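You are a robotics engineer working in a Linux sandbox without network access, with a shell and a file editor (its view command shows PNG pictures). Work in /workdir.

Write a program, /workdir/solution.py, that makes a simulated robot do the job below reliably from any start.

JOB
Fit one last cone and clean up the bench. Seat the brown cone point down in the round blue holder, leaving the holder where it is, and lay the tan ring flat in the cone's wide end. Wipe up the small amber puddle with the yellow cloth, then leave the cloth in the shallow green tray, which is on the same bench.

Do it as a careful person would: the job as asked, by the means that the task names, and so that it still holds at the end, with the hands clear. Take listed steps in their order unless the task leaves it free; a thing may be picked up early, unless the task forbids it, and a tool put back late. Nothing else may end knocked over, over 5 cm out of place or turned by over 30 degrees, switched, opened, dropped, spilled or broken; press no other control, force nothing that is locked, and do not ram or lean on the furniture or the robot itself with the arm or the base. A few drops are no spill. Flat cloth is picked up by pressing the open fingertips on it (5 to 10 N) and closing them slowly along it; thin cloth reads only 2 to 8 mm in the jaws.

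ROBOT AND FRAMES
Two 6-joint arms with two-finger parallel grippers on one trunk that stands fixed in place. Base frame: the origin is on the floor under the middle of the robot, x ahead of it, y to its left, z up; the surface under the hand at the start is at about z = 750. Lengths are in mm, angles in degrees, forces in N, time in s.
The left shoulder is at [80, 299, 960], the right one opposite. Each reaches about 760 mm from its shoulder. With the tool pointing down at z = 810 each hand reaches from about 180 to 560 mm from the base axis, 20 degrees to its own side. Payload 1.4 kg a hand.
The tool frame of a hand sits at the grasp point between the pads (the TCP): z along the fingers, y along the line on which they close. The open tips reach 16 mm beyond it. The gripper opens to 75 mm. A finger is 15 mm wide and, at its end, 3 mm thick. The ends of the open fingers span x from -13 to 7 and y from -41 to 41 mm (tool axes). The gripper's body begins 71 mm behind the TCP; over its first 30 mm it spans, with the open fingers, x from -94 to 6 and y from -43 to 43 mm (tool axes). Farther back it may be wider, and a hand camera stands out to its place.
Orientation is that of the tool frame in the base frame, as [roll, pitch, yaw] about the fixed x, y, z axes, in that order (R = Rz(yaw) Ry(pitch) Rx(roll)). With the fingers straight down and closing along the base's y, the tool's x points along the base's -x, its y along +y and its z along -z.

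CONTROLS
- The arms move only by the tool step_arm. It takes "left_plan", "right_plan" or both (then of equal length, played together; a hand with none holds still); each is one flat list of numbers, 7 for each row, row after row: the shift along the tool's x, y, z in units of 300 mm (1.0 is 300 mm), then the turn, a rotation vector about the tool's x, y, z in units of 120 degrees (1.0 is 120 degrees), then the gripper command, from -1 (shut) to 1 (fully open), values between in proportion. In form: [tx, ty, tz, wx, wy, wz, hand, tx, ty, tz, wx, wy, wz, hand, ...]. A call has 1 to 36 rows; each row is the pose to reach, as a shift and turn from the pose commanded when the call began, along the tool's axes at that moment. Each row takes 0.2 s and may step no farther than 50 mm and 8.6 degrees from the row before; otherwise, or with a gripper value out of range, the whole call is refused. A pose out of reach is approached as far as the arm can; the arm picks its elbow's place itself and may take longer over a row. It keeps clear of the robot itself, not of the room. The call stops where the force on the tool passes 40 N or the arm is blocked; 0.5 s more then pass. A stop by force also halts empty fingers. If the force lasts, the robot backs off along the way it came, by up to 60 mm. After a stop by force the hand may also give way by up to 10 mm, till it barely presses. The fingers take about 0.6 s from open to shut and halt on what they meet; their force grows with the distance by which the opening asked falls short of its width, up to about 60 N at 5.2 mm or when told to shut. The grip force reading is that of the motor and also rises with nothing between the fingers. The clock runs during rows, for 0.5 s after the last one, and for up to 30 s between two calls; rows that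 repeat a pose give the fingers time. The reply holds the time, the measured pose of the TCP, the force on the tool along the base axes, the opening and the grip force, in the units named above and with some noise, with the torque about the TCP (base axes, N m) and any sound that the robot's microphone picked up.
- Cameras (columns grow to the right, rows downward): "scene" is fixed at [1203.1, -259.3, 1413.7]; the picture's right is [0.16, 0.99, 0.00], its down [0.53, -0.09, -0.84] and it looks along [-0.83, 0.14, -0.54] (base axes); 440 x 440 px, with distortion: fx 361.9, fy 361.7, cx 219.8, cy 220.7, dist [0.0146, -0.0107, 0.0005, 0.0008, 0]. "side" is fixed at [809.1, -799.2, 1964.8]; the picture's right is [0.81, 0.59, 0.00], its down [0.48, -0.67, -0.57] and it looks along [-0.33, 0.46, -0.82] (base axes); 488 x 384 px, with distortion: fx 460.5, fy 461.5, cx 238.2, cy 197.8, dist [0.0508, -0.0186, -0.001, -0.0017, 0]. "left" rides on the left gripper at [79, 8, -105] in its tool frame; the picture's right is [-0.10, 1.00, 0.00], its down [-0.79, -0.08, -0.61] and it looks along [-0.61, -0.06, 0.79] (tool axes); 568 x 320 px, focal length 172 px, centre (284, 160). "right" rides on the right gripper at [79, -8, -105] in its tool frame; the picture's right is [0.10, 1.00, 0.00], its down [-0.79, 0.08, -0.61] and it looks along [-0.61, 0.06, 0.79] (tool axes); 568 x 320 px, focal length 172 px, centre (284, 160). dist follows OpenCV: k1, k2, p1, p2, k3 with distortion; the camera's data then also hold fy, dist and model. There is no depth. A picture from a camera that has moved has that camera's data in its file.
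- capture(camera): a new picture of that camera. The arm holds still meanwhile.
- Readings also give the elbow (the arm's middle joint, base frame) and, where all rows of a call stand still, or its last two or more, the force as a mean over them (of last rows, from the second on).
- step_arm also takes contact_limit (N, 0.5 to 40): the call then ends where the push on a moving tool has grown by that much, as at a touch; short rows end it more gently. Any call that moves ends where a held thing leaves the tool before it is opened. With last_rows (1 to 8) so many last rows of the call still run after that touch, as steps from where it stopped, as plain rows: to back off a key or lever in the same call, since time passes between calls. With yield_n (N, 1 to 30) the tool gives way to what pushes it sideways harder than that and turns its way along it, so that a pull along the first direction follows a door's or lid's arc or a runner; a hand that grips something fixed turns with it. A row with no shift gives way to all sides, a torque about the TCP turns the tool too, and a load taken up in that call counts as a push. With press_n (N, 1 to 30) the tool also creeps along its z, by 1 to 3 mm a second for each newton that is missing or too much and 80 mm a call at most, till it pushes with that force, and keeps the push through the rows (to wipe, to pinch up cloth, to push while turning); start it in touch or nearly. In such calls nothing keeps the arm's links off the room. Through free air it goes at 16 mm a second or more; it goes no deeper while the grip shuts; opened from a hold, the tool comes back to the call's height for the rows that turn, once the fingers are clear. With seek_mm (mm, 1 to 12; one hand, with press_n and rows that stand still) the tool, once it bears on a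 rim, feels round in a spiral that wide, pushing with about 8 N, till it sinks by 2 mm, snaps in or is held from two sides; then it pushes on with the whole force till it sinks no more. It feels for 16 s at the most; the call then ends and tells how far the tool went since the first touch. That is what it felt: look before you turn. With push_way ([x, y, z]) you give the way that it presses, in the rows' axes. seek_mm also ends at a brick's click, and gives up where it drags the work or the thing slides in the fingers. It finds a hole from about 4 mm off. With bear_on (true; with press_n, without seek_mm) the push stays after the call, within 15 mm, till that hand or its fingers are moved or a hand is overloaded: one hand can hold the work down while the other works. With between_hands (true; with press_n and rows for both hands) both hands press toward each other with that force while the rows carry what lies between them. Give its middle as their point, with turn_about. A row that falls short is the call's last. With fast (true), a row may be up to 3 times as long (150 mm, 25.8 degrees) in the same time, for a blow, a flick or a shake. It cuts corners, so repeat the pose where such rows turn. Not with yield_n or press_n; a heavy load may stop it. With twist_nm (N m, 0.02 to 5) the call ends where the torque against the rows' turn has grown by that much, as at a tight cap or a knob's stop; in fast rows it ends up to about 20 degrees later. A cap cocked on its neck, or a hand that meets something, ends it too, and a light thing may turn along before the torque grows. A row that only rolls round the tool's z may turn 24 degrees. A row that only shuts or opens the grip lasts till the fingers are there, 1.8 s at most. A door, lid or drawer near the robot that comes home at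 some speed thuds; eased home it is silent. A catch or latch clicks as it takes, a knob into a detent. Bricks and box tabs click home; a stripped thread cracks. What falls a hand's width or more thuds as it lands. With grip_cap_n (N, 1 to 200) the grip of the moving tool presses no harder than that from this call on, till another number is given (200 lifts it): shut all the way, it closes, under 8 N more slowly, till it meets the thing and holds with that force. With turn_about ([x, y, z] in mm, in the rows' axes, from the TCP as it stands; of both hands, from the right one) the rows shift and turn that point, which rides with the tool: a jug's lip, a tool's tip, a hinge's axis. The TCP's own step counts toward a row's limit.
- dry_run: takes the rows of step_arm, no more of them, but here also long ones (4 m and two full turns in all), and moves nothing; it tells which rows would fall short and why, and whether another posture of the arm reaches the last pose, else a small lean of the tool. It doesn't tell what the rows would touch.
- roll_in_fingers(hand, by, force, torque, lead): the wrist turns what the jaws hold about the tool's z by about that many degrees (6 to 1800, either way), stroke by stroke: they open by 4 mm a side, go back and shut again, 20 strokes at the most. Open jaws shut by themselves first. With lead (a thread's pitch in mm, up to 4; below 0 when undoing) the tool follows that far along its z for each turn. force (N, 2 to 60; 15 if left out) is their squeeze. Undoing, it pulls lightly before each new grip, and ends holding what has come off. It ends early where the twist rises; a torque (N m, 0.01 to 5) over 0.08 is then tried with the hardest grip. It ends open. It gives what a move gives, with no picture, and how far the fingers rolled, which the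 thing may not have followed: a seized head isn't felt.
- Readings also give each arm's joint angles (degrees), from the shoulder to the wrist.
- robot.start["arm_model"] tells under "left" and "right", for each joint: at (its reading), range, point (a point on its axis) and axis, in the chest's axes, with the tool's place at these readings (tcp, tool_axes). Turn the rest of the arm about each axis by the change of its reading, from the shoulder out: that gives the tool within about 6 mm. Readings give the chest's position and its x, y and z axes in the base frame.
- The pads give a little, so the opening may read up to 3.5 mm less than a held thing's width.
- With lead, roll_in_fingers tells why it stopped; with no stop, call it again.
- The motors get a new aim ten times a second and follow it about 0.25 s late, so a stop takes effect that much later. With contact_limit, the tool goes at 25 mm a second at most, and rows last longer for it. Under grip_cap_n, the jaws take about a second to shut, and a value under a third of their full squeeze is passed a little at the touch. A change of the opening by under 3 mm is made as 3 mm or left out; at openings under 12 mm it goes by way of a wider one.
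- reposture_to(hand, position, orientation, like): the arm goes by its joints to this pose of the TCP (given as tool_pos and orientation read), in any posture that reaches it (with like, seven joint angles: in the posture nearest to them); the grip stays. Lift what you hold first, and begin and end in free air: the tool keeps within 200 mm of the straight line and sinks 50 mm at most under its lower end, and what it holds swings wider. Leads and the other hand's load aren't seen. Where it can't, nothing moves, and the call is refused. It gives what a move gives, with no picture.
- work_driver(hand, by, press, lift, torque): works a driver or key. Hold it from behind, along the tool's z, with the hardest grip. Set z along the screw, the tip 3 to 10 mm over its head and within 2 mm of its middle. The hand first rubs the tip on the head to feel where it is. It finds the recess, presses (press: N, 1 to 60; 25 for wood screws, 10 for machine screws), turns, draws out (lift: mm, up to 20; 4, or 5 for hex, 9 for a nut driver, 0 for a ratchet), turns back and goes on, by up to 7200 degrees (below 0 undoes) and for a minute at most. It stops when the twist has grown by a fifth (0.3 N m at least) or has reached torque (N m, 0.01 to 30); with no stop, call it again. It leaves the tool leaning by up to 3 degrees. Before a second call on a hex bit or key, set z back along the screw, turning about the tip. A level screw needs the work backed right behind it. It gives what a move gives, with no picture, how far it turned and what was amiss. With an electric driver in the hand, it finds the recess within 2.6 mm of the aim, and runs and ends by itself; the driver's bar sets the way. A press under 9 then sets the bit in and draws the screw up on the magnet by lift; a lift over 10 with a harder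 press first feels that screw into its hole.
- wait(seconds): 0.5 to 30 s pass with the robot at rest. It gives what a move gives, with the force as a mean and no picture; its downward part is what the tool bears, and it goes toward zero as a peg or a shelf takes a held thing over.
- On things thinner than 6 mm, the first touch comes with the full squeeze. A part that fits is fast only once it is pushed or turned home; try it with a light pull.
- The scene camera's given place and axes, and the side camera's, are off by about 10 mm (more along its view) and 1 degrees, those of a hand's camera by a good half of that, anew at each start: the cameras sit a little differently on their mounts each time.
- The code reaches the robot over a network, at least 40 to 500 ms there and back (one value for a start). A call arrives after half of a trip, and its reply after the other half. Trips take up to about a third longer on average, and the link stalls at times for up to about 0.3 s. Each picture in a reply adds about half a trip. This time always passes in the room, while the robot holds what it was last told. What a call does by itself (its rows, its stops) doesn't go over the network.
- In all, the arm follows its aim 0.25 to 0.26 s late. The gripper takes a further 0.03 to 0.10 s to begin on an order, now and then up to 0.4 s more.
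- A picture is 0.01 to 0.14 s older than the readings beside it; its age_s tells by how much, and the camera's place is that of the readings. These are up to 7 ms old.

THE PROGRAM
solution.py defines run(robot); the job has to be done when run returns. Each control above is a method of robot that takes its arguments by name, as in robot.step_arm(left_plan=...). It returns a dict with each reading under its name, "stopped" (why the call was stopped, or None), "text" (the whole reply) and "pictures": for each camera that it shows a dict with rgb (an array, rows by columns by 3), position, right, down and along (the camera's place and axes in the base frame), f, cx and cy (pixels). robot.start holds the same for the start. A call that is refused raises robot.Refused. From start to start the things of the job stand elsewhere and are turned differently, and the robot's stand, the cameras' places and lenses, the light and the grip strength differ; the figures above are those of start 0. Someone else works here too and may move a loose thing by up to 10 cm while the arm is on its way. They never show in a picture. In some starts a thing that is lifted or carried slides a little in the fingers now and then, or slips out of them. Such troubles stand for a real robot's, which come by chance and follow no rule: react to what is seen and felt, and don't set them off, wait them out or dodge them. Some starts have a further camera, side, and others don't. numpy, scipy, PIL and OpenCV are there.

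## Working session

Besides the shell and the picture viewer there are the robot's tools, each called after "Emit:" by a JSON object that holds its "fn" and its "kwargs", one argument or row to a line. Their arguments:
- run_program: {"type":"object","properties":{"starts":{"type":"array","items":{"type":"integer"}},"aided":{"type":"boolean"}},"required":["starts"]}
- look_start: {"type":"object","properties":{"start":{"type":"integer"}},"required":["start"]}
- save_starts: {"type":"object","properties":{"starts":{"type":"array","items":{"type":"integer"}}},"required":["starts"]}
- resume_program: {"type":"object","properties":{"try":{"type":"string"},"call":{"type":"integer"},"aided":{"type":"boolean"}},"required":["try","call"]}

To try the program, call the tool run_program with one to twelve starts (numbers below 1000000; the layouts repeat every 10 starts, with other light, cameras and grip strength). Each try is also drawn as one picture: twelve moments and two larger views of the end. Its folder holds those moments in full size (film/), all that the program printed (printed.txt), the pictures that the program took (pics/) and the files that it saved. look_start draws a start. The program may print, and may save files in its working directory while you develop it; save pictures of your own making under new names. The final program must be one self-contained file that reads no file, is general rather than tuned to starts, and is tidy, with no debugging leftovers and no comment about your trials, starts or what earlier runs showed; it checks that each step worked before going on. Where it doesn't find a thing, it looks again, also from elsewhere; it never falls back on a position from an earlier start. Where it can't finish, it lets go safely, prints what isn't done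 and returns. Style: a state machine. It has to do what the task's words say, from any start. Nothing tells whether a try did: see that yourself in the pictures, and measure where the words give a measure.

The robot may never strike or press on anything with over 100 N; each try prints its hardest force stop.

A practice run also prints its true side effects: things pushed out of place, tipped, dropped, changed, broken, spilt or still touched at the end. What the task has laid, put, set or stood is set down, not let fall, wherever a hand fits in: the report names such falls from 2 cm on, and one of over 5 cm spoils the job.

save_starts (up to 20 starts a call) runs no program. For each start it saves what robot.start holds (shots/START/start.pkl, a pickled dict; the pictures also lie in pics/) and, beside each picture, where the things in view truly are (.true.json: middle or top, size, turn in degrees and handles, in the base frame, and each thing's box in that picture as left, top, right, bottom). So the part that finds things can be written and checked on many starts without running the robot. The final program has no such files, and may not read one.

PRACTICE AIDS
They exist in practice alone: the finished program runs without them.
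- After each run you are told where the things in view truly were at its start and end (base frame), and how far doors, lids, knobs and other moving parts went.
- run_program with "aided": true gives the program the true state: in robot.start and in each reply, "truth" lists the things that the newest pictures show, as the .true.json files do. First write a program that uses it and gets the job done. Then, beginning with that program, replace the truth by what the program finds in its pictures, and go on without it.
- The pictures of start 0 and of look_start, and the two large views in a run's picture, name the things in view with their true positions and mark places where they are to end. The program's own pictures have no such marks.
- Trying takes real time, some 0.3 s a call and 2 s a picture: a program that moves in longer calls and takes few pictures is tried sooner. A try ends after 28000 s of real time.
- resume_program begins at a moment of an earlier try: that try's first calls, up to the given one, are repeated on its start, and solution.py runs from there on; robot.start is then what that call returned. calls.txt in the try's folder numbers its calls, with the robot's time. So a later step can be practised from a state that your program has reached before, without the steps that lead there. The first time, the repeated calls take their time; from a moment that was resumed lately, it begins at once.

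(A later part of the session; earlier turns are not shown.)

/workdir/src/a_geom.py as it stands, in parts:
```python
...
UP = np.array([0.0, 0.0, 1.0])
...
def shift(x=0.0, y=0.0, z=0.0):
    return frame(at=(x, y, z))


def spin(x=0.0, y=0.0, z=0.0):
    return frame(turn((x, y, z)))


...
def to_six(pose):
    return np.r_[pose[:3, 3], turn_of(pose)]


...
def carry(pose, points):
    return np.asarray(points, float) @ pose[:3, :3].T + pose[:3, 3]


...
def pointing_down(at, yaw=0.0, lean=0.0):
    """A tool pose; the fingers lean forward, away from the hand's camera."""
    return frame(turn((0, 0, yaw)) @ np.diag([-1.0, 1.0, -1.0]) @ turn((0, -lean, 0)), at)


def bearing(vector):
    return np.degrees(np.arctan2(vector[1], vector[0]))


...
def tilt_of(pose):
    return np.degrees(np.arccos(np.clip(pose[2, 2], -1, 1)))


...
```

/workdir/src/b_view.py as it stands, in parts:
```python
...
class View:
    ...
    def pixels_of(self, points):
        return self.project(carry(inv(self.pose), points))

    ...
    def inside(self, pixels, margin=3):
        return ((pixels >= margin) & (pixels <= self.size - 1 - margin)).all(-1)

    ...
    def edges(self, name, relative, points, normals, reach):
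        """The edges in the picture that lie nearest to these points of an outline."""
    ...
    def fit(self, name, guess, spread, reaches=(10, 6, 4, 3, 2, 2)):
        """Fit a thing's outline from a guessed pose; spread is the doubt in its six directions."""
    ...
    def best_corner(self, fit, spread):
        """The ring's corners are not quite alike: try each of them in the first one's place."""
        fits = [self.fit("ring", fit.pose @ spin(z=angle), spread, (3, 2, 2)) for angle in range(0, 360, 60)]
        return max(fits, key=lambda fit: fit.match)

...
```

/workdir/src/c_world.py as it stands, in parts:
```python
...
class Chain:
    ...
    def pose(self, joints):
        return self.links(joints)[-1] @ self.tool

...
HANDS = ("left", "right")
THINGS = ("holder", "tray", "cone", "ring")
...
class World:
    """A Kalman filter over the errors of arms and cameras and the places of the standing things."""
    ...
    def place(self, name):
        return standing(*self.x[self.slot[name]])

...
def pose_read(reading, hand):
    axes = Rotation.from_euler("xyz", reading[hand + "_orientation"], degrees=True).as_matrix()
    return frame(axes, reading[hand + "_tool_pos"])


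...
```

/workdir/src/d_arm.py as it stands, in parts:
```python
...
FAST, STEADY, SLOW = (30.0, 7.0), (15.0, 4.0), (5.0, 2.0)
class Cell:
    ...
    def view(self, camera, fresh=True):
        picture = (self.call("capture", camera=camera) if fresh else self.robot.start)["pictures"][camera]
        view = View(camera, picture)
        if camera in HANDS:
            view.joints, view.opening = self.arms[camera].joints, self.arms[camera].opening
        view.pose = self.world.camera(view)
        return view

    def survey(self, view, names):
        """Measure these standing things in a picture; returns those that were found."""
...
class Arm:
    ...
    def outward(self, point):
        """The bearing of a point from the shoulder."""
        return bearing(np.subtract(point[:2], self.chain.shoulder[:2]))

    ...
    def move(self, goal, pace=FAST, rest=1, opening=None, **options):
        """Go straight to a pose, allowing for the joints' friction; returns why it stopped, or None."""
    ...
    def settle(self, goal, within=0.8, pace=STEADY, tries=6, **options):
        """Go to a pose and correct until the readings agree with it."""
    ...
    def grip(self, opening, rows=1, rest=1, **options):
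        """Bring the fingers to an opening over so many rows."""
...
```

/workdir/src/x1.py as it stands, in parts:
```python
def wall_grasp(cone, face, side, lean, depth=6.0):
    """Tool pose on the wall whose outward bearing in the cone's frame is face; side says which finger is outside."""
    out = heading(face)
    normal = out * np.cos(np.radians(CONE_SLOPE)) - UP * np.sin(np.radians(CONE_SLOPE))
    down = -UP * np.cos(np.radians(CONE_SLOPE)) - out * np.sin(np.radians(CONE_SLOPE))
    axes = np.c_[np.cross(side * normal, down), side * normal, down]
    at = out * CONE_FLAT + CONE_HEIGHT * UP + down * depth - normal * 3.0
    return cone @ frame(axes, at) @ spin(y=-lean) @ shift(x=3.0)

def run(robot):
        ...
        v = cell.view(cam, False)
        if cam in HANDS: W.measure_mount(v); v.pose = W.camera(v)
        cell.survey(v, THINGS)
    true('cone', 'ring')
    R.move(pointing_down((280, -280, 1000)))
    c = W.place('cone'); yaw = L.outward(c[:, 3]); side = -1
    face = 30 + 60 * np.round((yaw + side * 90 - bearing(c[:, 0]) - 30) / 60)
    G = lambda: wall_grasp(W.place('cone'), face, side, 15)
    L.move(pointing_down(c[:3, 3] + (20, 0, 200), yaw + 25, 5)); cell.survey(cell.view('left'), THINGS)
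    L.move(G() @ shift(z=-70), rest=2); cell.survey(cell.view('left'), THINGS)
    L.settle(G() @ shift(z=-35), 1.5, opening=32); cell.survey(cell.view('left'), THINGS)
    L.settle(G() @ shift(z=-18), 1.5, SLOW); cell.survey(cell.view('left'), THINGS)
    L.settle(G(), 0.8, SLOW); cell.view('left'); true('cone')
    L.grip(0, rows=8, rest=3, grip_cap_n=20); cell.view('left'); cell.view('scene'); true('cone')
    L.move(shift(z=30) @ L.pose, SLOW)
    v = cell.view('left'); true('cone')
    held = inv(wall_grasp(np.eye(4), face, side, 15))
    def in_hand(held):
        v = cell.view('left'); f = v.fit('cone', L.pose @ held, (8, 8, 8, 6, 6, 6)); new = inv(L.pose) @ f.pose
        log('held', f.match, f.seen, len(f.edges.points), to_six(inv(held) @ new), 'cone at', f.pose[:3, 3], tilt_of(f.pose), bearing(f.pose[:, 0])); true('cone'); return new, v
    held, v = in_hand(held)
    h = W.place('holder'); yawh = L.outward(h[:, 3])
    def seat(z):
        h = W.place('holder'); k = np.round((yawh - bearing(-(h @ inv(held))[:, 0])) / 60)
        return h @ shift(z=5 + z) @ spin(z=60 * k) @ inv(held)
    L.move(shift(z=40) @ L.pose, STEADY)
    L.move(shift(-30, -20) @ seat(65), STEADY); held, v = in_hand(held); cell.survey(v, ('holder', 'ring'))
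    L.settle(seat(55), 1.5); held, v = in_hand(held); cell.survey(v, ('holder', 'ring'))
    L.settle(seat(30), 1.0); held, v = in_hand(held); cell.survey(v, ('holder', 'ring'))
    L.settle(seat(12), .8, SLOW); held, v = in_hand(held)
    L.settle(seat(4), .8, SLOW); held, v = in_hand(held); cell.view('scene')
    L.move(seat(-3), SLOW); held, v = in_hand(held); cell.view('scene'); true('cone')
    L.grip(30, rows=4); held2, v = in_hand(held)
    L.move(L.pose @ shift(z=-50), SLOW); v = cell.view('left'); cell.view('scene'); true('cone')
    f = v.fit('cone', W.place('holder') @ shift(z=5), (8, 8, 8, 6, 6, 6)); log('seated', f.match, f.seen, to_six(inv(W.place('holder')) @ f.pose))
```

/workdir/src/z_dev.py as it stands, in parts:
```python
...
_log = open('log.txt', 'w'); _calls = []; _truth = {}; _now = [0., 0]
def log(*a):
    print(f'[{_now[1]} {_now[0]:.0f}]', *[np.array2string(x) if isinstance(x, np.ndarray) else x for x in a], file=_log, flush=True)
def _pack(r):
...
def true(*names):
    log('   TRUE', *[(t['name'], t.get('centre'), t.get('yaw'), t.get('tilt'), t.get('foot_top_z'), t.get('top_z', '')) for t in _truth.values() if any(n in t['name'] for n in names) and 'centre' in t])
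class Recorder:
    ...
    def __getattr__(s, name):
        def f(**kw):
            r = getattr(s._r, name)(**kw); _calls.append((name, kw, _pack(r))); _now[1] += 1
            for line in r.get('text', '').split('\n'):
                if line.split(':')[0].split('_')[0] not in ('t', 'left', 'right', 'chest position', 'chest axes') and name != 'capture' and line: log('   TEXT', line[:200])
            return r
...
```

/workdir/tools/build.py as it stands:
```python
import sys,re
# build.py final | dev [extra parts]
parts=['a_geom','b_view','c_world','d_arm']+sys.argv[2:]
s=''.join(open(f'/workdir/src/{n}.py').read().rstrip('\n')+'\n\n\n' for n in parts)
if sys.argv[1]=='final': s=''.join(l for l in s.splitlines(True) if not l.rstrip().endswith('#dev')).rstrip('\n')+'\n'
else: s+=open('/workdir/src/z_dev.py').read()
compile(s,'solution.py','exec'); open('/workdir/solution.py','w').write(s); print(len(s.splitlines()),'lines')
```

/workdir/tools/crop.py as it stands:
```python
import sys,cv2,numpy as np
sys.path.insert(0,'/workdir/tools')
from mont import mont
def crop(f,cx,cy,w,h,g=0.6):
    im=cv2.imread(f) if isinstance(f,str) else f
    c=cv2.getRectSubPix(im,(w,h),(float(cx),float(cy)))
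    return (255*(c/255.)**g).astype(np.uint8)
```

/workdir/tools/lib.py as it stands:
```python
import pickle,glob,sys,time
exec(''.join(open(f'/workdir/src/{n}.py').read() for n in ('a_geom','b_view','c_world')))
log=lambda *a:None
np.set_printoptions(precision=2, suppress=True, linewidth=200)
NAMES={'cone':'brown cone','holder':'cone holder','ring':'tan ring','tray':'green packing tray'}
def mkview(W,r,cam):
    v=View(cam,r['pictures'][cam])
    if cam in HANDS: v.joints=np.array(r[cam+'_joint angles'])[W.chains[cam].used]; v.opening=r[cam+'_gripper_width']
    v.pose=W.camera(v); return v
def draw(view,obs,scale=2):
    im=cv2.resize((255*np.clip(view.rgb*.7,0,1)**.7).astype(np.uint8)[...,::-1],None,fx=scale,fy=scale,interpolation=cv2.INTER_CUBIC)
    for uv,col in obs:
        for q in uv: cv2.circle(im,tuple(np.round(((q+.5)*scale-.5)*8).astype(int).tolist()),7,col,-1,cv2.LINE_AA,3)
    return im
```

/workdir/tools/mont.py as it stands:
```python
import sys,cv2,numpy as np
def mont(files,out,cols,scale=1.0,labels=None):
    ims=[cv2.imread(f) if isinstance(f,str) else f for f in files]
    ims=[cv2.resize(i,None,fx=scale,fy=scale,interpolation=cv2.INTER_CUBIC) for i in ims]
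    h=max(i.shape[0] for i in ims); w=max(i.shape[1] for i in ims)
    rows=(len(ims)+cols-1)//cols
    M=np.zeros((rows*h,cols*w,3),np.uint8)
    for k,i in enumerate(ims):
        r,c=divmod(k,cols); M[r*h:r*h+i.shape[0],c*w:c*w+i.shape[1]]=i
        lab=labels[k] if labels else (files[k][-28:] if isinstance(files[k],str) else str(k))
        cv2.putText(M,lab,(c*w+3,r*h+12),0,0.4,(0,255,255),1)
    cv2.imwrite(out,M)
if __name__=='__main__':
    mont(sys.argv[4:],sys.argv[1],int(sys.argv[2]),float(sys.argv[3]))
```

```bash
cd /workdir; python3 - <<'E'
import sys; sys.path.insert(0,'tools')
from mont import mont
from crop import crop
import cv2
d='runs/007_start0/pics/'
ims=[crop(d+f'{n:03}_left.png',284,150,330,260) for n in (8,15,18,26,28,44,47,50)]
mont(ims,'view/a.png',4,1.4)
E
python3 - <<'E'
s=open('/workdir/src/z_dev.py').read()
s=s.replace("and name != 'capture' and line:","and name != 'capture' and line and 'joints allow' not in line:")
s=s.replace("print(f'[{_now[1]} {_now[0]:.0f}]', *[np.array2string(x) if isinstance(x, np.ndarray) else x for x in a], file=_log, flush=True)","print(f'[{_now[1]} {_now[0]:.0f}]', *[_fmt(x) for x in a], file=_log, flush=True)")
s=s.replace("def log(*a):","""def _fmt(x):
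    if isinstance(x, np.ndarray): return '[' + ' '.join(f'{v:.1f}' for v in x.ravel()) + ']'
    if isinstance(x, (float, np.floating)): return f'{x:.2f}'.rstrip('0').rstrip('.')
    if isinstance(x, (tuple, list)): return '(' + ' '.join(_fmt(v) for v in x) + ')'
    if isinstance(x, dict): return ' '.join(f'{k}:{_fmt(v)}' for k, v in x.items())
    return str(x)
def log(*a):""")
open('/workdir/src/z_dev.py','w').write(s)
E
grep -v TEXT runs/007_start5/log.txt | grep -v survey | cut -c1-170 | head -70
```

```text
[0 0]    TRUE ('brown cone', [379.0, 177.0, 799.0], -106.0, 0, [750.0, 849.0], '') ('tan ring', [430.0, 336.0, 758.0], -58.0, 0, [750.0, 766.0], '') ('cone holder', [500.
[1 4] move right [ 280. -280. 1000.] off [ 2.2 -0.6 -0.2 -0.1  0.   0.1] F [ 1.8 -0.2  0. ] w 74.9 
[2 6] move left [402.9 173.9 950. ] off [-0.2 -0.5  0.1 -0.1  0.5 -0. ] F [-4.4  0.4 -1.8] w 74.9 
[4 10] move left [330.5 151.6 907.5] off [ 0.1  0.8 -2.   0.1 -0.2  0.3] F [ 1.1 -1.2  0.7] w 74.9 
[6 12] move left [344.2 154.1 875.5] off [-0.4  0.4  0.2  0.1 -0.3 -0.5] F [-2.1  0.1  0.3] w 32.0 
[8 15] move left [351.2 156.3 860. ] off [ 0.2 -0.   1.1  0.1  0.1  0.2] F [-0.5 -0.1  1. ] w 32.0 
[10 18] move left [358.5 157.3 843.6] off [ 0.3 -0.8  0.9 -0.1 -0.1 -0. ] F [-0.7 -0.3  1.1] w 32.0 
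[11 19] move left [358.5 157.3 843.6] off [-0.7  0.3 -1.3  0.   0.2  0. ] F [-2.8  0.4  0.8] w 32.0 
[12 21] move left [358.5 157.3 843.6] off [-0.7  0.7 -1.   0.2  0.2  0. ] F [-1.3 -0.1 -1. ] w 32.0 
[13 22] move left [358.5 157.3 843.6] off [-0.3  0.7 -0.4  0.1  0.1  0. ] F [ 0.  -0.7 -1.1] w 32.0 
[14 24] move left [358.5 157.3 843.6] off [ 1.3 -0.9  0.7 -0.2 -0.3 -0.2] F [ 0.3 -1.5 -1.2] w 32.0 
[15 25] move left [358.5 157.3 843.6] off [ 0.3 -0.5  0.1 -0.3 -0.1  0.1] F [ 1.3 -0.7 -0.8] w 32.0 
[16 25]    TRUE ('brown cone', [379.0, 177.0, 799.0], -106.0, 0, [750.0, 849.0], '') ('cone holder', [500.0, 190.0, 776.0], -90.0, 0, [750.0, 802.0], '')
[17 29] grip left 0 -> 11.4 16.9 F [ 0.3 -0.1  0.7] 
[19 29]    TRUE ('brown cone', [378.0, 176.0, 799.0], -106.0, 1, [749.0, 849.0], '') ('cone holder', [500.0, 190.0, 776.0], -90.0, 0, [750.0, 802.0], '')
[20 33] move left [359.2 157.2 873.9] off [-1.2  0.1  0.6 -0.   0.5 -0.1] F [ 3.6 -2.9 -1.9] w 11.4 
[21 33]    TRUE ('brown cone', [377.0, 176.0, 830.0], -106.0, 0, [781.0, 880.0], '') ('cone holder', [500.0, 190.0, 776.0], -90.0, 0, [750.0, 802.0], '')
[22 33] held 0.9466412196476816 0.7490972121912466 69 [-1.3 -2.2  1.1 -0.6 -0.7 -0.7] cone at [380.5 173.6 781.8] 0.799681116386339 13.496264617126064
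[22 33]    TRUE ('brown cone', [377.0, 175.0, 830.0], -106.0, 0, [781.0, 880.0], '') ('cone holder', [500.0, 190.0, 776.0], -90.0, 0, [750.0, 802.0], '')
[23 36] move left [358.  157.3 914.5] off [-0.2  0.9 -1.2 -0.  -0.1  0. ] F [-0.1 -0.1 -2.4] w 11.4 
[24 38] move left [458.2 146.9 912.7] off [ 0.3 -2.   1.2 -0.4  0.  -0.4] F [-6.1  2.4 -1. ] w 11.4 
[25 38] held 0.9652733995489182 0.7643487060864537 80 [-1.4  1.  -0.2  0.2  0.3 -0.3] cone at [473.2 166.6 820.8] 0.5549000878093574 28.251392378827273
[25 38]    TRUE ('brown cone', [470.0, 166.0, 869.0], -91.0, 1, [819.0, 919.0], '') ('cone holder', [500.0, 190.0, 776.0], -90.0, 0, [750.0, 802.0], '')
[26 41] move left [489.4 166.2 902.9] off [-0.8  1.9 -0.1  0.4  0.1  0.5] F [-4.3  1.6 -1.1] w 11.4 
[27 42] move left [489.4 166.2 902.9] off [ 0.7 -0.6  0.2  0.1 -0.2 -0. ] F [-2.8  1.4  0.2] w 11.4 
[28 42] held 0.9546588706358603 0.7546109510086455 83 [ 0.2  0.3 -0.1  0.2  0.1  0.3] cone at [505.6 188.6 810.2] 0.15250565806432456 29.274075943986116
[28 42]    TRUE ('brown cone', [503.0, 190.0, 858.0], -90.0, 1, [808.0, 908.0], '') ('cone holder', [500.0, 190.0, 776.0], -90.0, 0, [750.0, 802.0], '')
[29 45] move left [489.  166.1 878. ] off [-0.2  0.3  1.2 -0.1 -0.3 -0.1] F [-0.3 -1.   1.7] w 11.4 
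[30 46] move left [489.  166.1 878. ] off [-0.7  0.4 -1.6  0.2  0.6 -0.1] F [-4.5  2.9 -0.6] w 11.4 
[31 48] move left [489.  166.1 878. ] off [ 0.4 -0.8 -1.8 -0.1  0.2 -0.1] F [ 2.7 -0.9  0. ] w 11.4 
[32 49] move left [489.  166.1 878. ] off [-0.3 -0.4 -1.8 -0.   0.2  0.1] F [ 4.2 -2.4 -1.2] w 11.2 
[33 51] move left [489.  166.1 878. ] off [-0.7  0.   0.4 -0.2 -0.2  0.1] F [ 2.1 -0.9 -1.3] w 11.2 
[34 51] held 0.9411823984501483 0.7692864379794471 72 [ 0.1 -0.2 -0.5 -0.3 -0.3  0.4] cone at [504.2 188.3 784.9] 0.7020094934986375 29.47208123070359
[34 51]    TRUE ('brown cone', [500.0, 189.0, 833.0], -90.0, 1, [783.0, 883.0], '') ('cone holder', [500.0, 190.0, 776.0], -90.0, 0, [750.0, 802.0], '')
[35 54] move left [489.3 166.  860.6] off [ 1.  -0.4  2.6  0.1 -0.2 -0. ] F [-0.4  0.   0.9] w 11.2 
[36 55] move left [489.3 166.  860.6] off [ 0.6 -0.  -0.4 -0.  -0.2  0. ] F [ 0.7 -1.1  1.1] w 11.2 
[37 55] held 0.9088701326254784 0.7608476286579213 67 [ 2.9 -0.6 -0.6  0.2 -1.4  2.6] cone at [508.3 189.5 766.1] 1.6173924092267027 31.721955873880535
[37 55]    TRUE ('brown cone', [502.0, 189.0, 815.0], -91.0, 1, [765.0, 865.0], '') ('cone holder', [500.0, 190.0, 776.0], -90.0, 0, [750.0, 802.0], '')
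[38 57] move left [487.3 167.3 853.8] off [ 0.1  0.3 -1.2  0.4 -0.2 -0.1] F [ 1.5 -0.7 -0.3] w 11.2 
[39 59] move left [487.3 167.3 853.8] off [ 0.3  0.7 -0.8 -0.   0.   0.1] F [-0.2 -0.2 -2.5] w 11.2 
[40 60] move left [487.3 167.3 853.8] off [-0.1 -0.3  0.7  0.1  0.2 -0. ] F [ 0.9 -1.  -2. ] w 11.2 
[41 62] move left [487.3 167.3 853.8] off [ 0.  -0.3  0.3  0.   0.1 -0. ] F [ 4.2 -2.4 -0.5] w 11.2 
[42 62] held 0.9597053236905557 0.7512697721665941 48 [-1.4  0.4 -0.  -0.4  0.5 -3.3] cone at [502.9 188.1 759.3] 0.6435384406904696 25.7760075365563
[42 62]    TRUE ('brown cone', [500.0, 190.0, 808.0], -93.0, 3, [756.0, 860.0], '') ('cone holder', [500.0, 190.0, 776.0], -90.0, 0, [750.0, 802.0], '')
[44 65] move left [489.5 165.9 846.6] off [-0.8 -0.2  3.7 -0.6 -0.2 -0.1] F [-4.8  3.  -0.2] w 11.2 
[45 65] held 0.9457127910791027 0.7572758162210075 48 [ 3.3 -0.5 -1.1 -0.6 -1.6 -1.9] cone at [507.1 188.7 754.4] 1.9005711735770556 27.029892267023982
[45 65]    TRUE ('brown cone', [500.0, 190.0, 805.0], -90.0, 2, [753.0, 856.0], '') ('cone holder', [500.0, 190.0, 776.0], -90.0, 0, [750.0, 802.0], '')
[46 65]    TRUE ('brown cone', [500.0, 190.0, 805.0], -90.0, 2, [753.0, 856.0], '') ('cone holder', [500.0, 190.0, 776.0], -90.0, 0, [750.0, 802.0], '')
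[47 68] grip left 30 -> 30.2 0.1 F [-0.9  0.3  0.1] 
[48 68] held 0.9595486495848581 0.7595988538681948 61 [-5.1  0.5 -0.7 -0.2  0.9  0.2] cone at [505.9 186.6 754.3] 2.036053125110687 27.49722105536313
[48 68]    TRUE ('brown cone', [500.0, 190.0, 804.0], -90.0, 1, [754.0, 854.0], '') ('cone holder', [500.0, 190.0, 776.0], -90.0, 0, [750.0, 802.0], '')
[49 72] move left [472.9 159.1 896.9] off [-2.   0.9 -4.8  0.3  1.  -0.5] F [ 0.2  0.2 -3.1] w 30.2 
[51 72]    TRUE ('brown cone', [500.0, 190.0, 804.0], -90.0, 1, [754.0, 854.0], '') ('cone holder', [500.0, 190.0, 776.0], -90.0, 0, [750.0, 802.0], '')
[51 72] seated 0.9708605678317085 0.8272 [ 0.7 -2.1  5.2 -0.7 -0.3  0.8]
```

View /workdir/view/a.png

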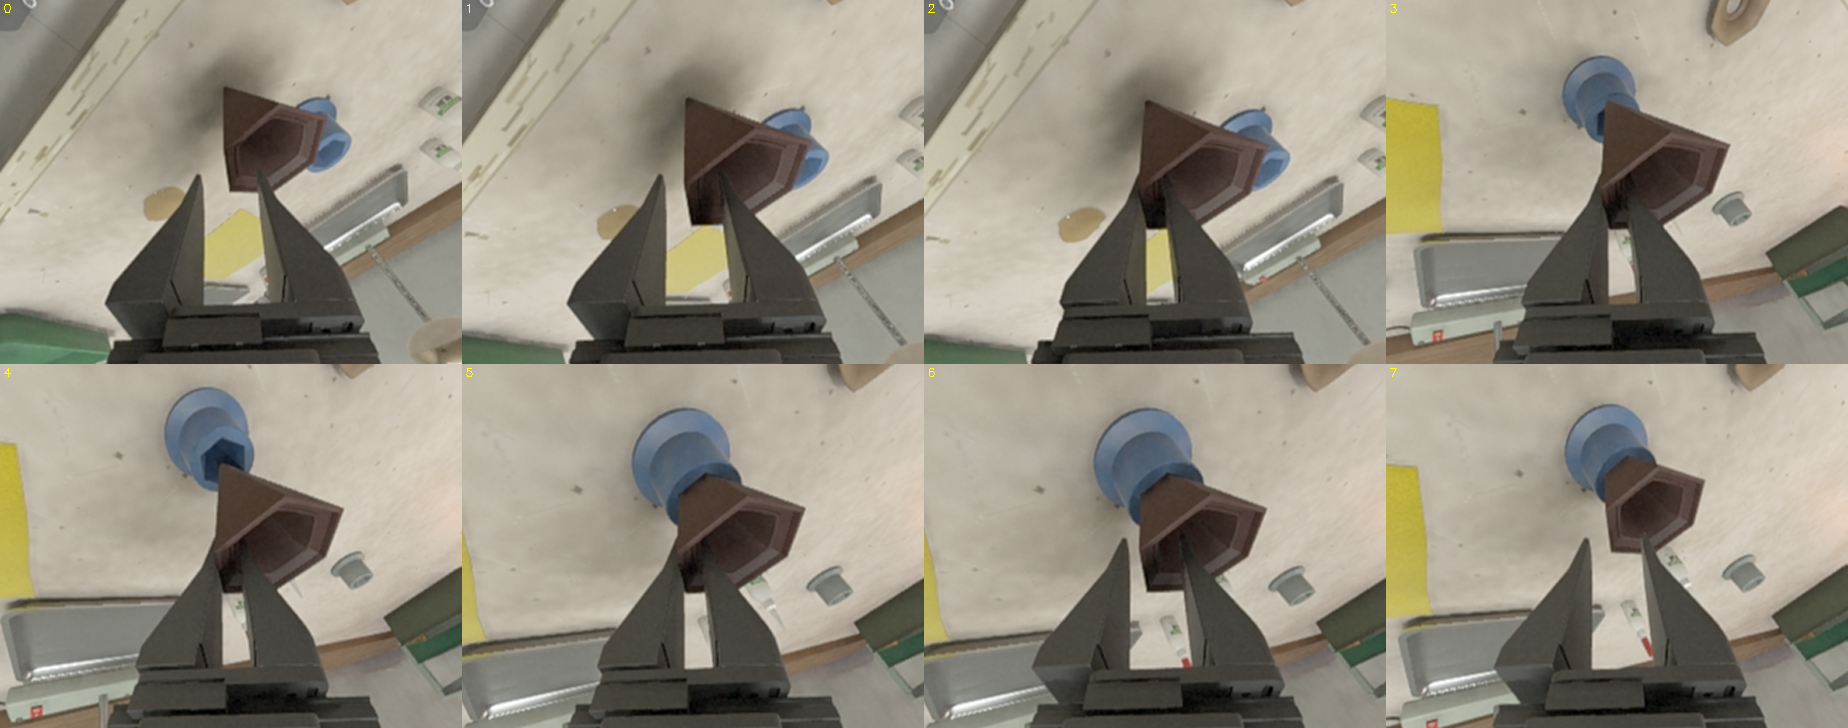

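```bash
cd /workdir; python3 - <<'E'
s=open('src/x1.py').read()
s=s.replace("normal * 3.0","normal * 5.0")
a=s.index("    L.move(shift(z=40) @ L.pose, STEADY)")
s=s[:a].replace("    L.settle(G() @ shift(z=-18), 1.5, SLOW); cell.survey(cell.view('left'), THINGS)\n","").replace("L.settle(G(), 0.8, SLOW); cell.view('left'); true('cone')","L.settle(G(), 1.5, SLOW)").replace("; cell.view('left'); cell.view('scene'); true('cone')","").replace("    v = cell.view('left'); true('cone')\n","").replace("cell.view('left'), THINGS","cell.view('left'), ('holder','cone','ring')")+'''    L.move(shift(z=40) @ L.pose, STEADY)
    L.settle(seat(55), 2.5); held, v = in_hand(held); cell.survey(v, ('holder', 'ring'))
    L.settle(seat(15), 1.5)
    L.move(seat(-2), SLOW)
    L.grip(30, rows=4)
    L.move(L.pose @ shift(z=-50), STEADY); v = cell.view('left'); true('cone')
    g = W.place('ring'); yaw = L.outward(g[:, 3]); k = np.round((yaw - bearing(g[:, 0])) / 60)
    LEAN = 15
    def RG():
        g = W.place('ring'); a = bearing(g[:, 0]); a += 60 * np.round((yaw - a) / 60)
        return pointing_down(g[:3, 3] + 14.4 * UP, a, LEAN) @ shift(x=0.5, z=-10)
    L.move(shift(z=130) @ RG(), opening=75); cell.survey(cell.view('left'), ('holder', 'ring'))
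    L.settle(shift(z=35) @ RG(), 2); cell.survey(cell.view('left'), ('holder', 'ring'))
    L.settle(RG(), 1.0, SLOW); cell.survey(cell.view('left'), ('holder', 'ring')); true('ring')
    L.grip(45, rows=6, rest=3, grip_cap_n=15)
    held = inv(L.pose) @ W.place('ring')
    def ring_in_hand(held):
        v = cell.view('left'); f = v.fit('ring', L.pose @ held, (8, 8, 8, 6, 6, 6)); f = v.best_corner(f, (8, 8, 8, 6, 6, 6)); new = inv(L.pose) @ f.pose
        log('held', f.match, f.seen, len(f.edges.points), to_six(inv(held) @ new), 'ring at', f.pose[:3, 3], tilt_of(f.pose), bearing(f.pose[:, 0])); true('ring'); return new, v
    held, v = ring_in_hand(held)
    L.move(shift(z=30) @ L.pose, SLOW); held, v = ring_in_hand(held)
    L.move(shift(z=100) @ L.pose, STEADY); held, v = ring_in_hand(held); cell.view('scene'); cell.view('side')
    def lay(z):
        h = W.place('holder'); k = np.round((yawh - bearing(-(h @ inv(held))[:, 0])) / 60)
        return h @ shift(z=97 + z) @ spin(z=60 * k) @ inv(held)
    L.move(lay(35), STEADY); held, v = ring_in_hand(held); cell.survey(v, ('holder',))
    L.settle(lay(12), 1.0, SLOW); held, v = ring_in_hand(held); cell.survey(v, ('holder',))
    L.settle(lay(3), 1.0, SLOW); _, v = ring_in_hand(held)
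    L.move(lay(-1), SLOW); _, v = ring_in_hand(held)
    L.grip(75, rows=6); _, v = ring_in_hand(held)
    L.move(shift(z=50) @ L.pose, SLOW); v = cell.view('left'); cell.view('scene'); true('ring', 'cone')
    f = v.best_corner(v.fit('ring', W.place('holder') @ shift(z=97), (8, 8, 8, 6, 6, 6)), (8, 8, 8, 6, 6, 6)); log('laid', f.match, f.seen, to_six(inv(W.place('holder')) @ f.pose))
'''
open('src/x2.py','w').write(s)
E
python3 tools/build.py dev x2
```

```text
865 lines
```

Emit:
{"fn": "run_program", "kwargs": {
  "starts": [0,7],
  "aided": true
}}

```text
start 0: the program ran to its end; ended at 81 s after 62 calls; force stops 0; side effects: none; picture: runs/008_start0/film.png
truly, at the start (base frame, mm): brown cone middle [334.0, 251.0, 799.0], turned -32.0 degrees; blue cone holder top [450.0, 290.0, 755.0], turned -90.0 degrees; tan ring middle [324.0, 383.0, 758.0], turned 141.0 degrees; yellow wiping cloth middle [608.0, 50.0, 751.0], its own corners [[503.0, 148.0, 751.0], [507.0, -49.0, 751.0], [706.0, -45.0, 751.0], [701.0, 152.0, 752.0]], 100% lying open; green packing tray middle [404.0, -357.0, 775.0], turned 60.0 degrees; cone holder middle [450.0, 290.0, 776.0], turned -90.0 degrees; glue bottle middle [570.0, 450.0, 804.0], turned -80.0 degrees
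truly, at the end (base frame, mm): brown cone middle [450.0, 290.0, 804.0], turned 30.0 degrees; blue cone holder top [450.0, 290.0, 755.0], turned -90.0 degrees; tan ring middle [449.0, 289.0, 846.0], turned 90.0 degrees; yellow wiping cloth middle [608.0, 50.0, 751.0], its own corners [[503.0, 148.0, 751.0], [507.0, -49.0, 751.0], [706.0, -45.0, 751.0], [701.0, 152.0, 752.0]], 100% lying open; green packing tray middle [404.0, -357.0, 775.0], turned 60.0 degrees; cone holder middle [450.0, 290.0, 776.0], turned -90.0 degrees; glue bottle middle [570.0, 450.0, 804.0], turned -80.0 degrees; glue bottle cap middle [710.0, 455.0, 845.0], turned -100.0 degrees; glue bottle middle [710.0, 455.0, 804.0], turned -100.0 degrees; steel warming dish middle [810.0, 260.0, 761.0], turned -90.0 degrees

start 7: the program ran to its end; ended at 66 s after 52 calls; force stops 0; side effects: none; picture: runs/008_start7/film.png
truly, at the start (base frame, mm): brown cone middle [331.0, 116.0, 799.0], turned -161.0 degrees; blue cone holder top [450.0, 190.0, 755.0], turned -90.0 degrees; tan ring middle [355.0, 244.0, 758.0], turned 157.0 degrees; yellow wiping cloth middle [608.0, -50.0, 751.0], its own corners [[503.0, 48.0, 751.0], [507.0, -149.0, 751.0], [706.0, -145.0, 751.0], [701.0, 52.0, 752.0]], 100% lying open; green packing tray middle [389.0, -353.0, 775.0], turned 36.0 degrees; cone holder middle [450.0, 190.0, 776.0], turned -90.0 degrees; glue bottle middle [570.0, 350.0, 804.0], turned -80.0 degrees
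truly, at the end (base frame, mm): brown cone middle [450.0, 190.0, 804.0], turned -150.0 degrees; blue cone holder top [450.0, 190.0, 755.0], turned -90.0 degrees; tan ring middle [450.0, 190.0, 845.0], turned 150.0 degrees; yellow wiping cloth middle [608.0, -50.0, 751.0], its own corners [[503.0, 48.0, 751.0], [507.0, -149.0, 751.0], [706.0, -145.0, 751.0], [701.0, 52.0, 752.0]], 100% lying open; green packing tray middle [389.0, -353.0, 775.0], turned 36.0 degrees; cone holder middle [450.0, 190.0, 776.0], turned -90.0 degrees; glue bottle middle [570.0, 350.0, 804.0], turned -80.0 degrees; glue bottle cap middle [710.0, 355.0, 845.0], turned -100.0 degrees; glue bottle middle [710.0, 355.0, 804.0], turned -100.0 degrees; steel warming dish middle [810.0, 160.0, 761.0], turned -90.0 degrees
```

```bash
cd /workdir; sed -n '/grip left 30/,$p' runs/008_start0/log.txt | cut -c1-180; echo; sed -n '/grip left 45/,$p' runs/008_start7/log.txt | grep -v move | cut -c1-180;  python3 - <<'E'
import sys,glob; sys.path.insert(0,'tools')
from mont import mont
from crop import crop
import cv2
fs=sorted(glob.glob('runs/008_start0/pics/*_left.png'))[-12:]
mont([crop(f,284,150,330,260) for f in fs],'view/a.png',4,1.3)
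E
```

```text
[25 38] grip left 30 -> 30 0 F [-2.4 -0.7 -0.3] 
[26 40] move left [460.4 238.5 892.9] off [-1.5 -0.0 -5.7 0.4 1.1 -0.0] F [-0.6 0.4 -2.2] w 30 
[27 40]    TRUE (brown cone (450 290 804) 30 0 (754 853) ) (cone holder (450 290 776) -90 0 (750 802) )
[28 42] move left [321.3 375.0 903.9] off [2.7 -1.7 0.7 -0.3 -1.1 0.3] F [3.7 0.5 0.4] w 74.5 
[29 42] survey left holder:(0.96 0.67 True) ring:(0.92 0.85 True) (ring [324.2 376.8 141.3]) (holder [451.1 284.3 30.4])
[30 45] move left [321.4 375.7 808.9] off [-0.8 0.2 1.6 -0.2 -0.1 0.1] F [-0.1 -0.4 2.1] w 74.5 
[31 45] survey left holder:(0.94 0.62 True) ring:(0.92 0.9 True) (ring [323.3 376.3 141.4]) (holder [450.3 283.9 30.4])
[32 48] move left [320.4 375.1 773.9] off [-0.6 0.9 -0.3 -0.1 0.2 -0.3] F [-0.5 -0.1 1.2] w 74.5 
[33 49] move left [320.4 375.1 773.9] off [-0.6 0.4 -0.7 0.2 0.1 0.1] F [1.4 0.3 -0.4] w 74.5 
[34 50] move left [320.4 375.1 773.9] off [-1.8 -0.6 -1.0 0.0 0.3 0.1] F [-1.1 0.7 -1.7] w 74.5 
[35 51] move left [320.4 375.1 773.9] off [0.1 -0.3 0.2 -0.2 0.0 0.1] F [-1.2 -0.6 -1.4] w 74.5 
[36 51] survey left holder:(0.91 0.43 True) ring:(0.97 0.71 True) (ring [323.3 376.2 141.1]) (holder [450.1 283.8 30.4])
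[36 51]    TRUE (tan ring (324 383 758) 141 0 (750 766) )
[37 55] grip left 45 -> 57.1 16 F [-0.1 1.0 -0.3] 
[38 55] held 0.94 0.51 58 [-1.2 -1.2 1.7 -1.1 0.4 0.2] ring at [325.0 376.4 751.7] 1.21 141.36
[38 55]    TRUE (tan ring (325 383 759) 141 0 (751 767) )
[39 57] move left [322.1 374.9 804.9] off [-0.2 -0.3 -0.1 -0.2 -0.3 -0.1] F [-0.8 -0.2 -2.6] w 57.1 
[40 57] held 0.81 0.5 81 [-2.2 -2.9 -2.8 2.9 2.7 118.1] ring at [328.4 376.9 778.9] 4.37 -100.62
[40 57]    TRUE (tan ring (325 382 789) 140 0 (780 797) )
[41 60] move left [321.9 374.6 904.8] off [-0.1 -0.7 -1.1 0.0 -0.0 -0.0] F [-2.4 -0.5 -3.5] w 57.1 
[42 60] held 0.75 0.52 81 [-0.7 1.9 -1.5 0.9 0.9 1.4] ring at [330.5 376.5 876.4] 5.33 -99.15
[42 60]    TRUE (tan ring (324 382 888) 141 0 (880 896) )
[45 64] move left [444.0 286.7 909.9] off [-0.3 0.8 1.7 0.2 -0.2 -0.0] F [-5.5 0.3 -1.1] w 57.1 
[46 64] held 0.91 0.64 33 [2.9 -5.2 4.3 -5.9 -0.0 116.8] ring at [444.6 287.7 888.0] 4.79 -32.79
[46 64]    TRUE (tan ring (445 296 896) 90 5 (884 908) )
[46 64] survey left holder:(0.99 0.56 True) (holder [450.5 284.1 30.3])
[47 66] move left [447.6 283.9 882.5] off [1.0 1.0 -2.9 0.1 0.6 -0.2] F [4.5 0.6 0.3] w 57.1 
[48 67] move left [447.6 283.9 882.5] off [-0.3 0.6 1.0 -0.1 -0.0 0.2] F [3.3 -0.3 -0.2] w 57.1 
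[49 68] move left [447.6 283.9 882.5] off [-1.0 0.2 -0.8 0.0 -0.1 0.1] F [1.9 0.9 0.4] w 57.1 
[50 70] move left [447.6 283.9 882.5] off [-0.3 -0.2 0.0 -0.0 -0.1 0.0] F [-3.1 0.9 -1.3] w 57.1 
[51 70] held 0.9 0.55 27 [-1.9 -0.3 1.5 0.8 -0.2 1.8] ring at [448.5 284.5 860.5] 0.94 -27.9
[51 70]    TRUE (tan ring (449 291 867) 94 5 (855 878) )
[51 70] survey left holder:(0.98 0.6 True) (holder [450.7 284.2 30.3])
[52 71] move left [449.8 283.5 872.0] off [0.9 -0.9 2.4 -0.1 -0.2 -0.0] F [-4.3 0.4 -0.3] w 57.1 
[53 73] move left [449.8 283.5 872.0] off [1.5 -0.9 0.7 0.1 -0.3 -0.2] F [-1.8 1.1 0.6] w 57.1 
[54 74] move left [449.8 283.5 872.0] off [-0.5 0.3 -0.6 0.1 0.1 -0.0] F [0.4 0.2 0.7] w 57.1 
[55 74] held 0.95 0.39 20 [-11.2 0.2 5.5 -2.9 -7.9 2.8] ring at [440.7 290.2 854.9] 8.29 -26.72
[55 74]    TRUE (tan ring (451 288 856) 91 4 (845 867) )
[56 75] move left [449.8 283.5 868.0] off [-0.7 -0.5 2.7 -0.1 0.1 -0.2] F [2.0 0.7 3.2] w 57.1 
[57 75] held 0.95 0.5 24 [-5.1 0.0 2.4 0.7 -5.9 121.6] ring at [445.6 286.1 851.1] 4.77 91.89
[57 75]    TRUE (tan ring (450 287 855) 91 4 (845 866) )
[58 77] grip left 75 -> 74.5 0.1 F [-0.9 0.1 1.8] 
[59 77] held 0.91 0.55 26 [-18.6 -5.3 4.1 -0.8 -13.7 -128.9] ring at [433.6 291.8 853.1] 10.43 -159.34
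[59 77]    TRUE (tan ring (449 289 846) 90 2 (836 855) )
[60 80] move left [451.4 286.4 921.2] off [-2.0 -1.0 -6.2 -0.6 1.1 -0.1] F [0.4 0.2 -1.4] w 74.8 
[62 80]    TRUE (brown cone (450 290 804) 30 2 (753 855) ) (tan ring (449 289 846) 90 2 (836 855) ) (cone holder (450 290 776) -90 0 (750 802) )
[62 80] laid 0.95 0.8 [-3.8 -1.3 92.6 9.9 -11.7 -177.6]

[30 44] grip left 45 -> 57.1 15.6 F [-3.0 -0.7 0.9] 
[31 44] held 0.92 0.48 23 [5.6 -2.5 -7.8 -8.4 -2.5 -1.5] ring at [361.0 234.2 742.2] 8.81 -23.62
[31 44]    TRUE (tan ring (355 245 758) 157 0 (750 766) )
[33 47] held 0.82 0.47 53 [1.7 -0.5 -0.1 3.0 -4.3 56.6] ring at [364.1 232.8 772.5] 6.31 33.06
[33 47]    TRUE (tan ring (356 244 788) 157 0 (780 796) )
[35 49] held 0.9 0.46 46 [0.8 3.5 3.6 3.0 -4.8 5.8] ring at [361.2 237.0 875.3] 5.06 39.26
[35 49]    TRUE (tan ring (354 245 887) 157 0 (879 895) )
[39 52] held 0.97 0.58 13 [2.3 -1.3 -1.6 5.5 4.6 -176.5] ring at [456.4 186.0 882.9] 4.91 -146.63
[39 52]    TRUE (tan ring (449 196 897) 148 5 (885 909) )
[39 52] survey left holder:(0.99 0.55 True) (holder [452.6 185.0 -30.1])
[42 56] held 0.98 0.66 15 [2.9 0.8 0.8 -6.0 -6.3 174.9] ring at [450.6 182.3 859.8] 5.77 24.6
[42 56]    TRUE (tan ring (445 193 873) 143 7 (860 887) )
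[42 56] survey left holder:(0.99 0.58 True) (holder [452.6 185.1 -30.1])
[45 59] held 0.95 0.52 16 [-1.9 9.6 6.5 -0.7 -2.2 126.5] ring at [446.2 192.1 855.8] 1.95 156.43
[45 59]    TRUE (tan ring (446 196 863) 149 6 (851 875) )
[47 60] held 0.96 0.54 23 [-1.9 8.8 5.5 3.5 -0.6 122.1] ring at [447.8 191.3 853.7] 2.62 152.06
[47 60]    TRUE (tan ring (447 195 862) 149 6 (850 874) )
[48 62] grip left 75 -> 75 0 F [0.8 -0.9 0.0] 
[49 62] held 0.95 0.76 18 [-2.8 3.7 -4.5 -2.3 0.7 120.6] ring at [449.1 186.8 841.7] 2.25 150.52
[49 62]    TRUE (tan ring (450 190 845) 150 0 (837 854) )
[52 66]    TRUE (brown cone (450 190 804) -150 0 (754 854) ) (tan ring (450 190 845) 150 0 (837 854) ) (cone holder (450 190 776) -90 0 (750 802) )
[52 66] laid 0.95 0.86 [-4.1 0.9 94.6 -2.0 -3.8 -179.7]
```

View /workdir/view/a.png

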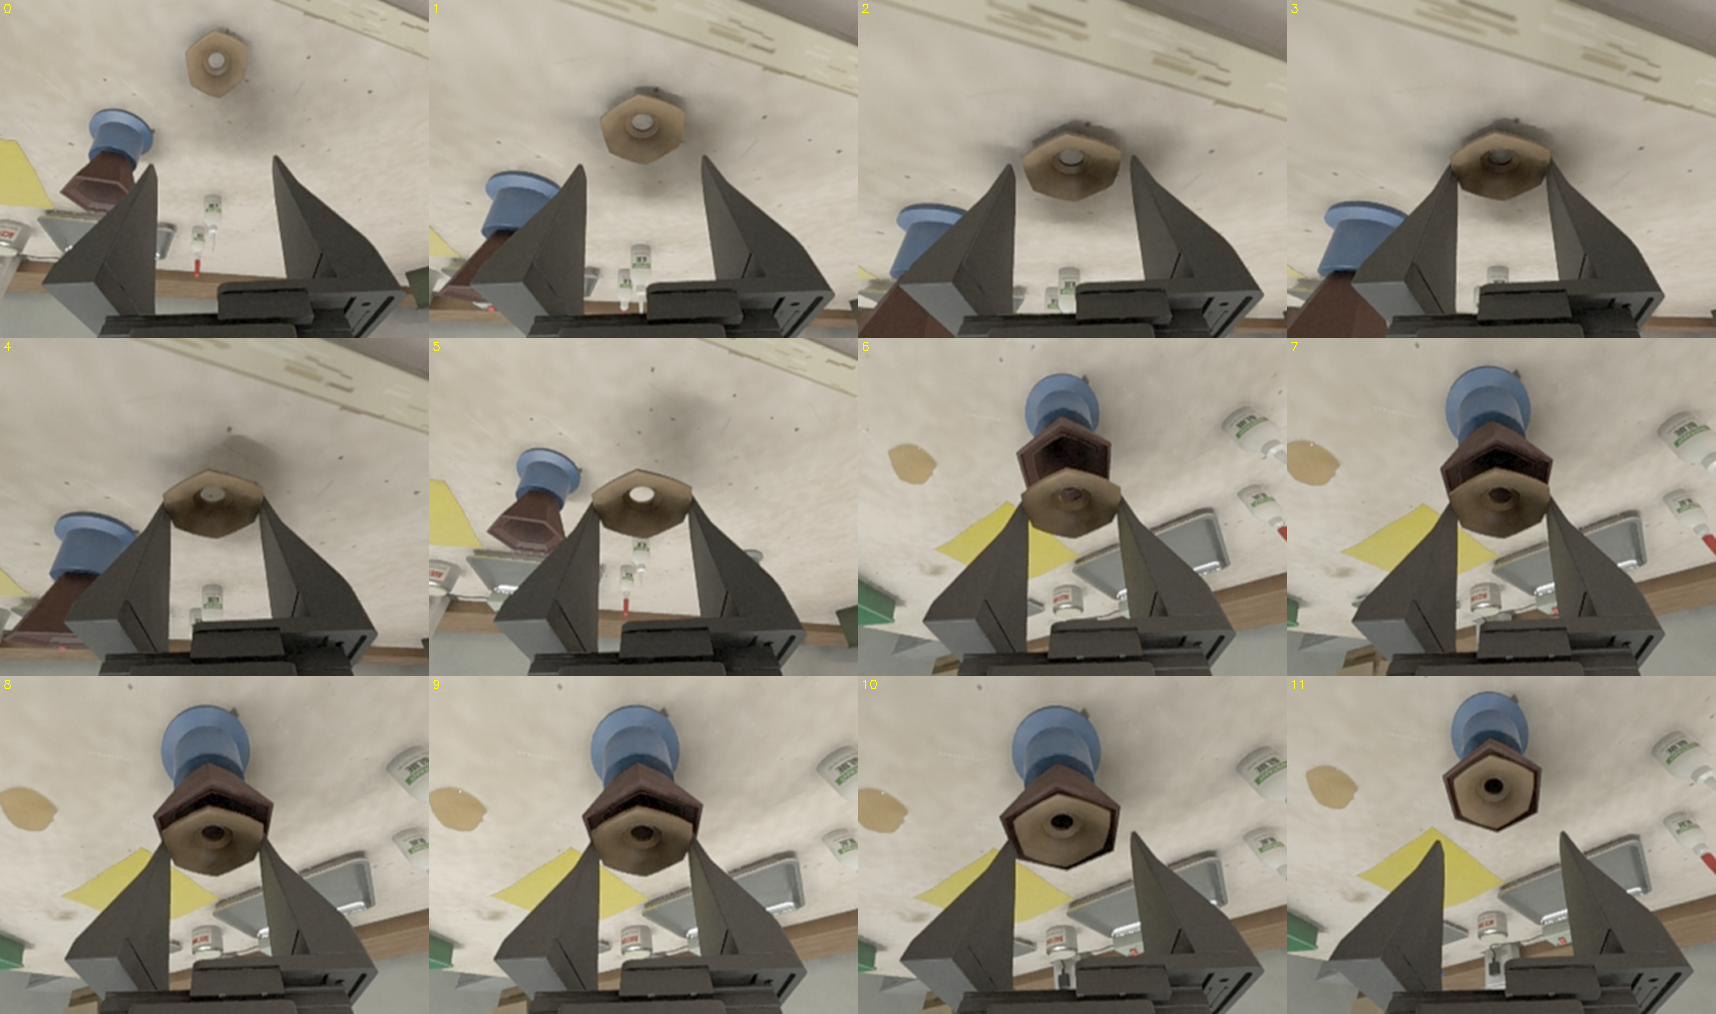

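```bash
cd /workdir; cat > tools/handz.py <<'E'
import sys; sys.path.insert(0,'tools')
from lib import *
from mont import mont
from crop import crop
ims=[]
for s in range(60):
    st=pickle.load(open(f'shots/{s}/start.pkl','rb')); W=World(st)
    for cam in ('scene','side'):
        v=mkview(W,st,cam)
        for h in HANDS:
            P=pose_read(st,h); d=carry(inv(P),v.pose[:3,3]); c=v.pixels_of(carry(P,[(0,0,-80)]))
            if v.inside(c,40).all(): ims.append((abs(d[1])/norm(d),s,cam,h,v,P,c[0],norm(d),st['pictures'][cam]['rgb']))
ims.sort(key=lambda a:-a[0]); out=[]
for a,s,cam,h,v,P,c,d,rgb in ims[:40:5]+ims[-4:]:
    w=int(v.focal[0]*380/d); im=cv2.resize(crop(rgb[...,::-1].copy(),*c,w,w,.45),(400,400),interpolation=cv2.INTER_CUBIC)
    for p,col in (((0,0,0),(0,0,255)),((79,0,-105),(0,255,0)),((-94,0,-71),(255,0,0)),((0,62,-55),(0,255,255)),((0,-62,-55),(0,255,255)),((129,0,-105),(255,0,255))):
        q=(v.pixels_of(carry(P,[p]))[0]-c)*400/w+200; cv2.circle(im,tuple(q.astype(int).tolist()),3,col,-1)
    out.append(im)
mont(out,'view/a.png',4)
E
python3 tools/handz.py
```

```text
(no output)
```

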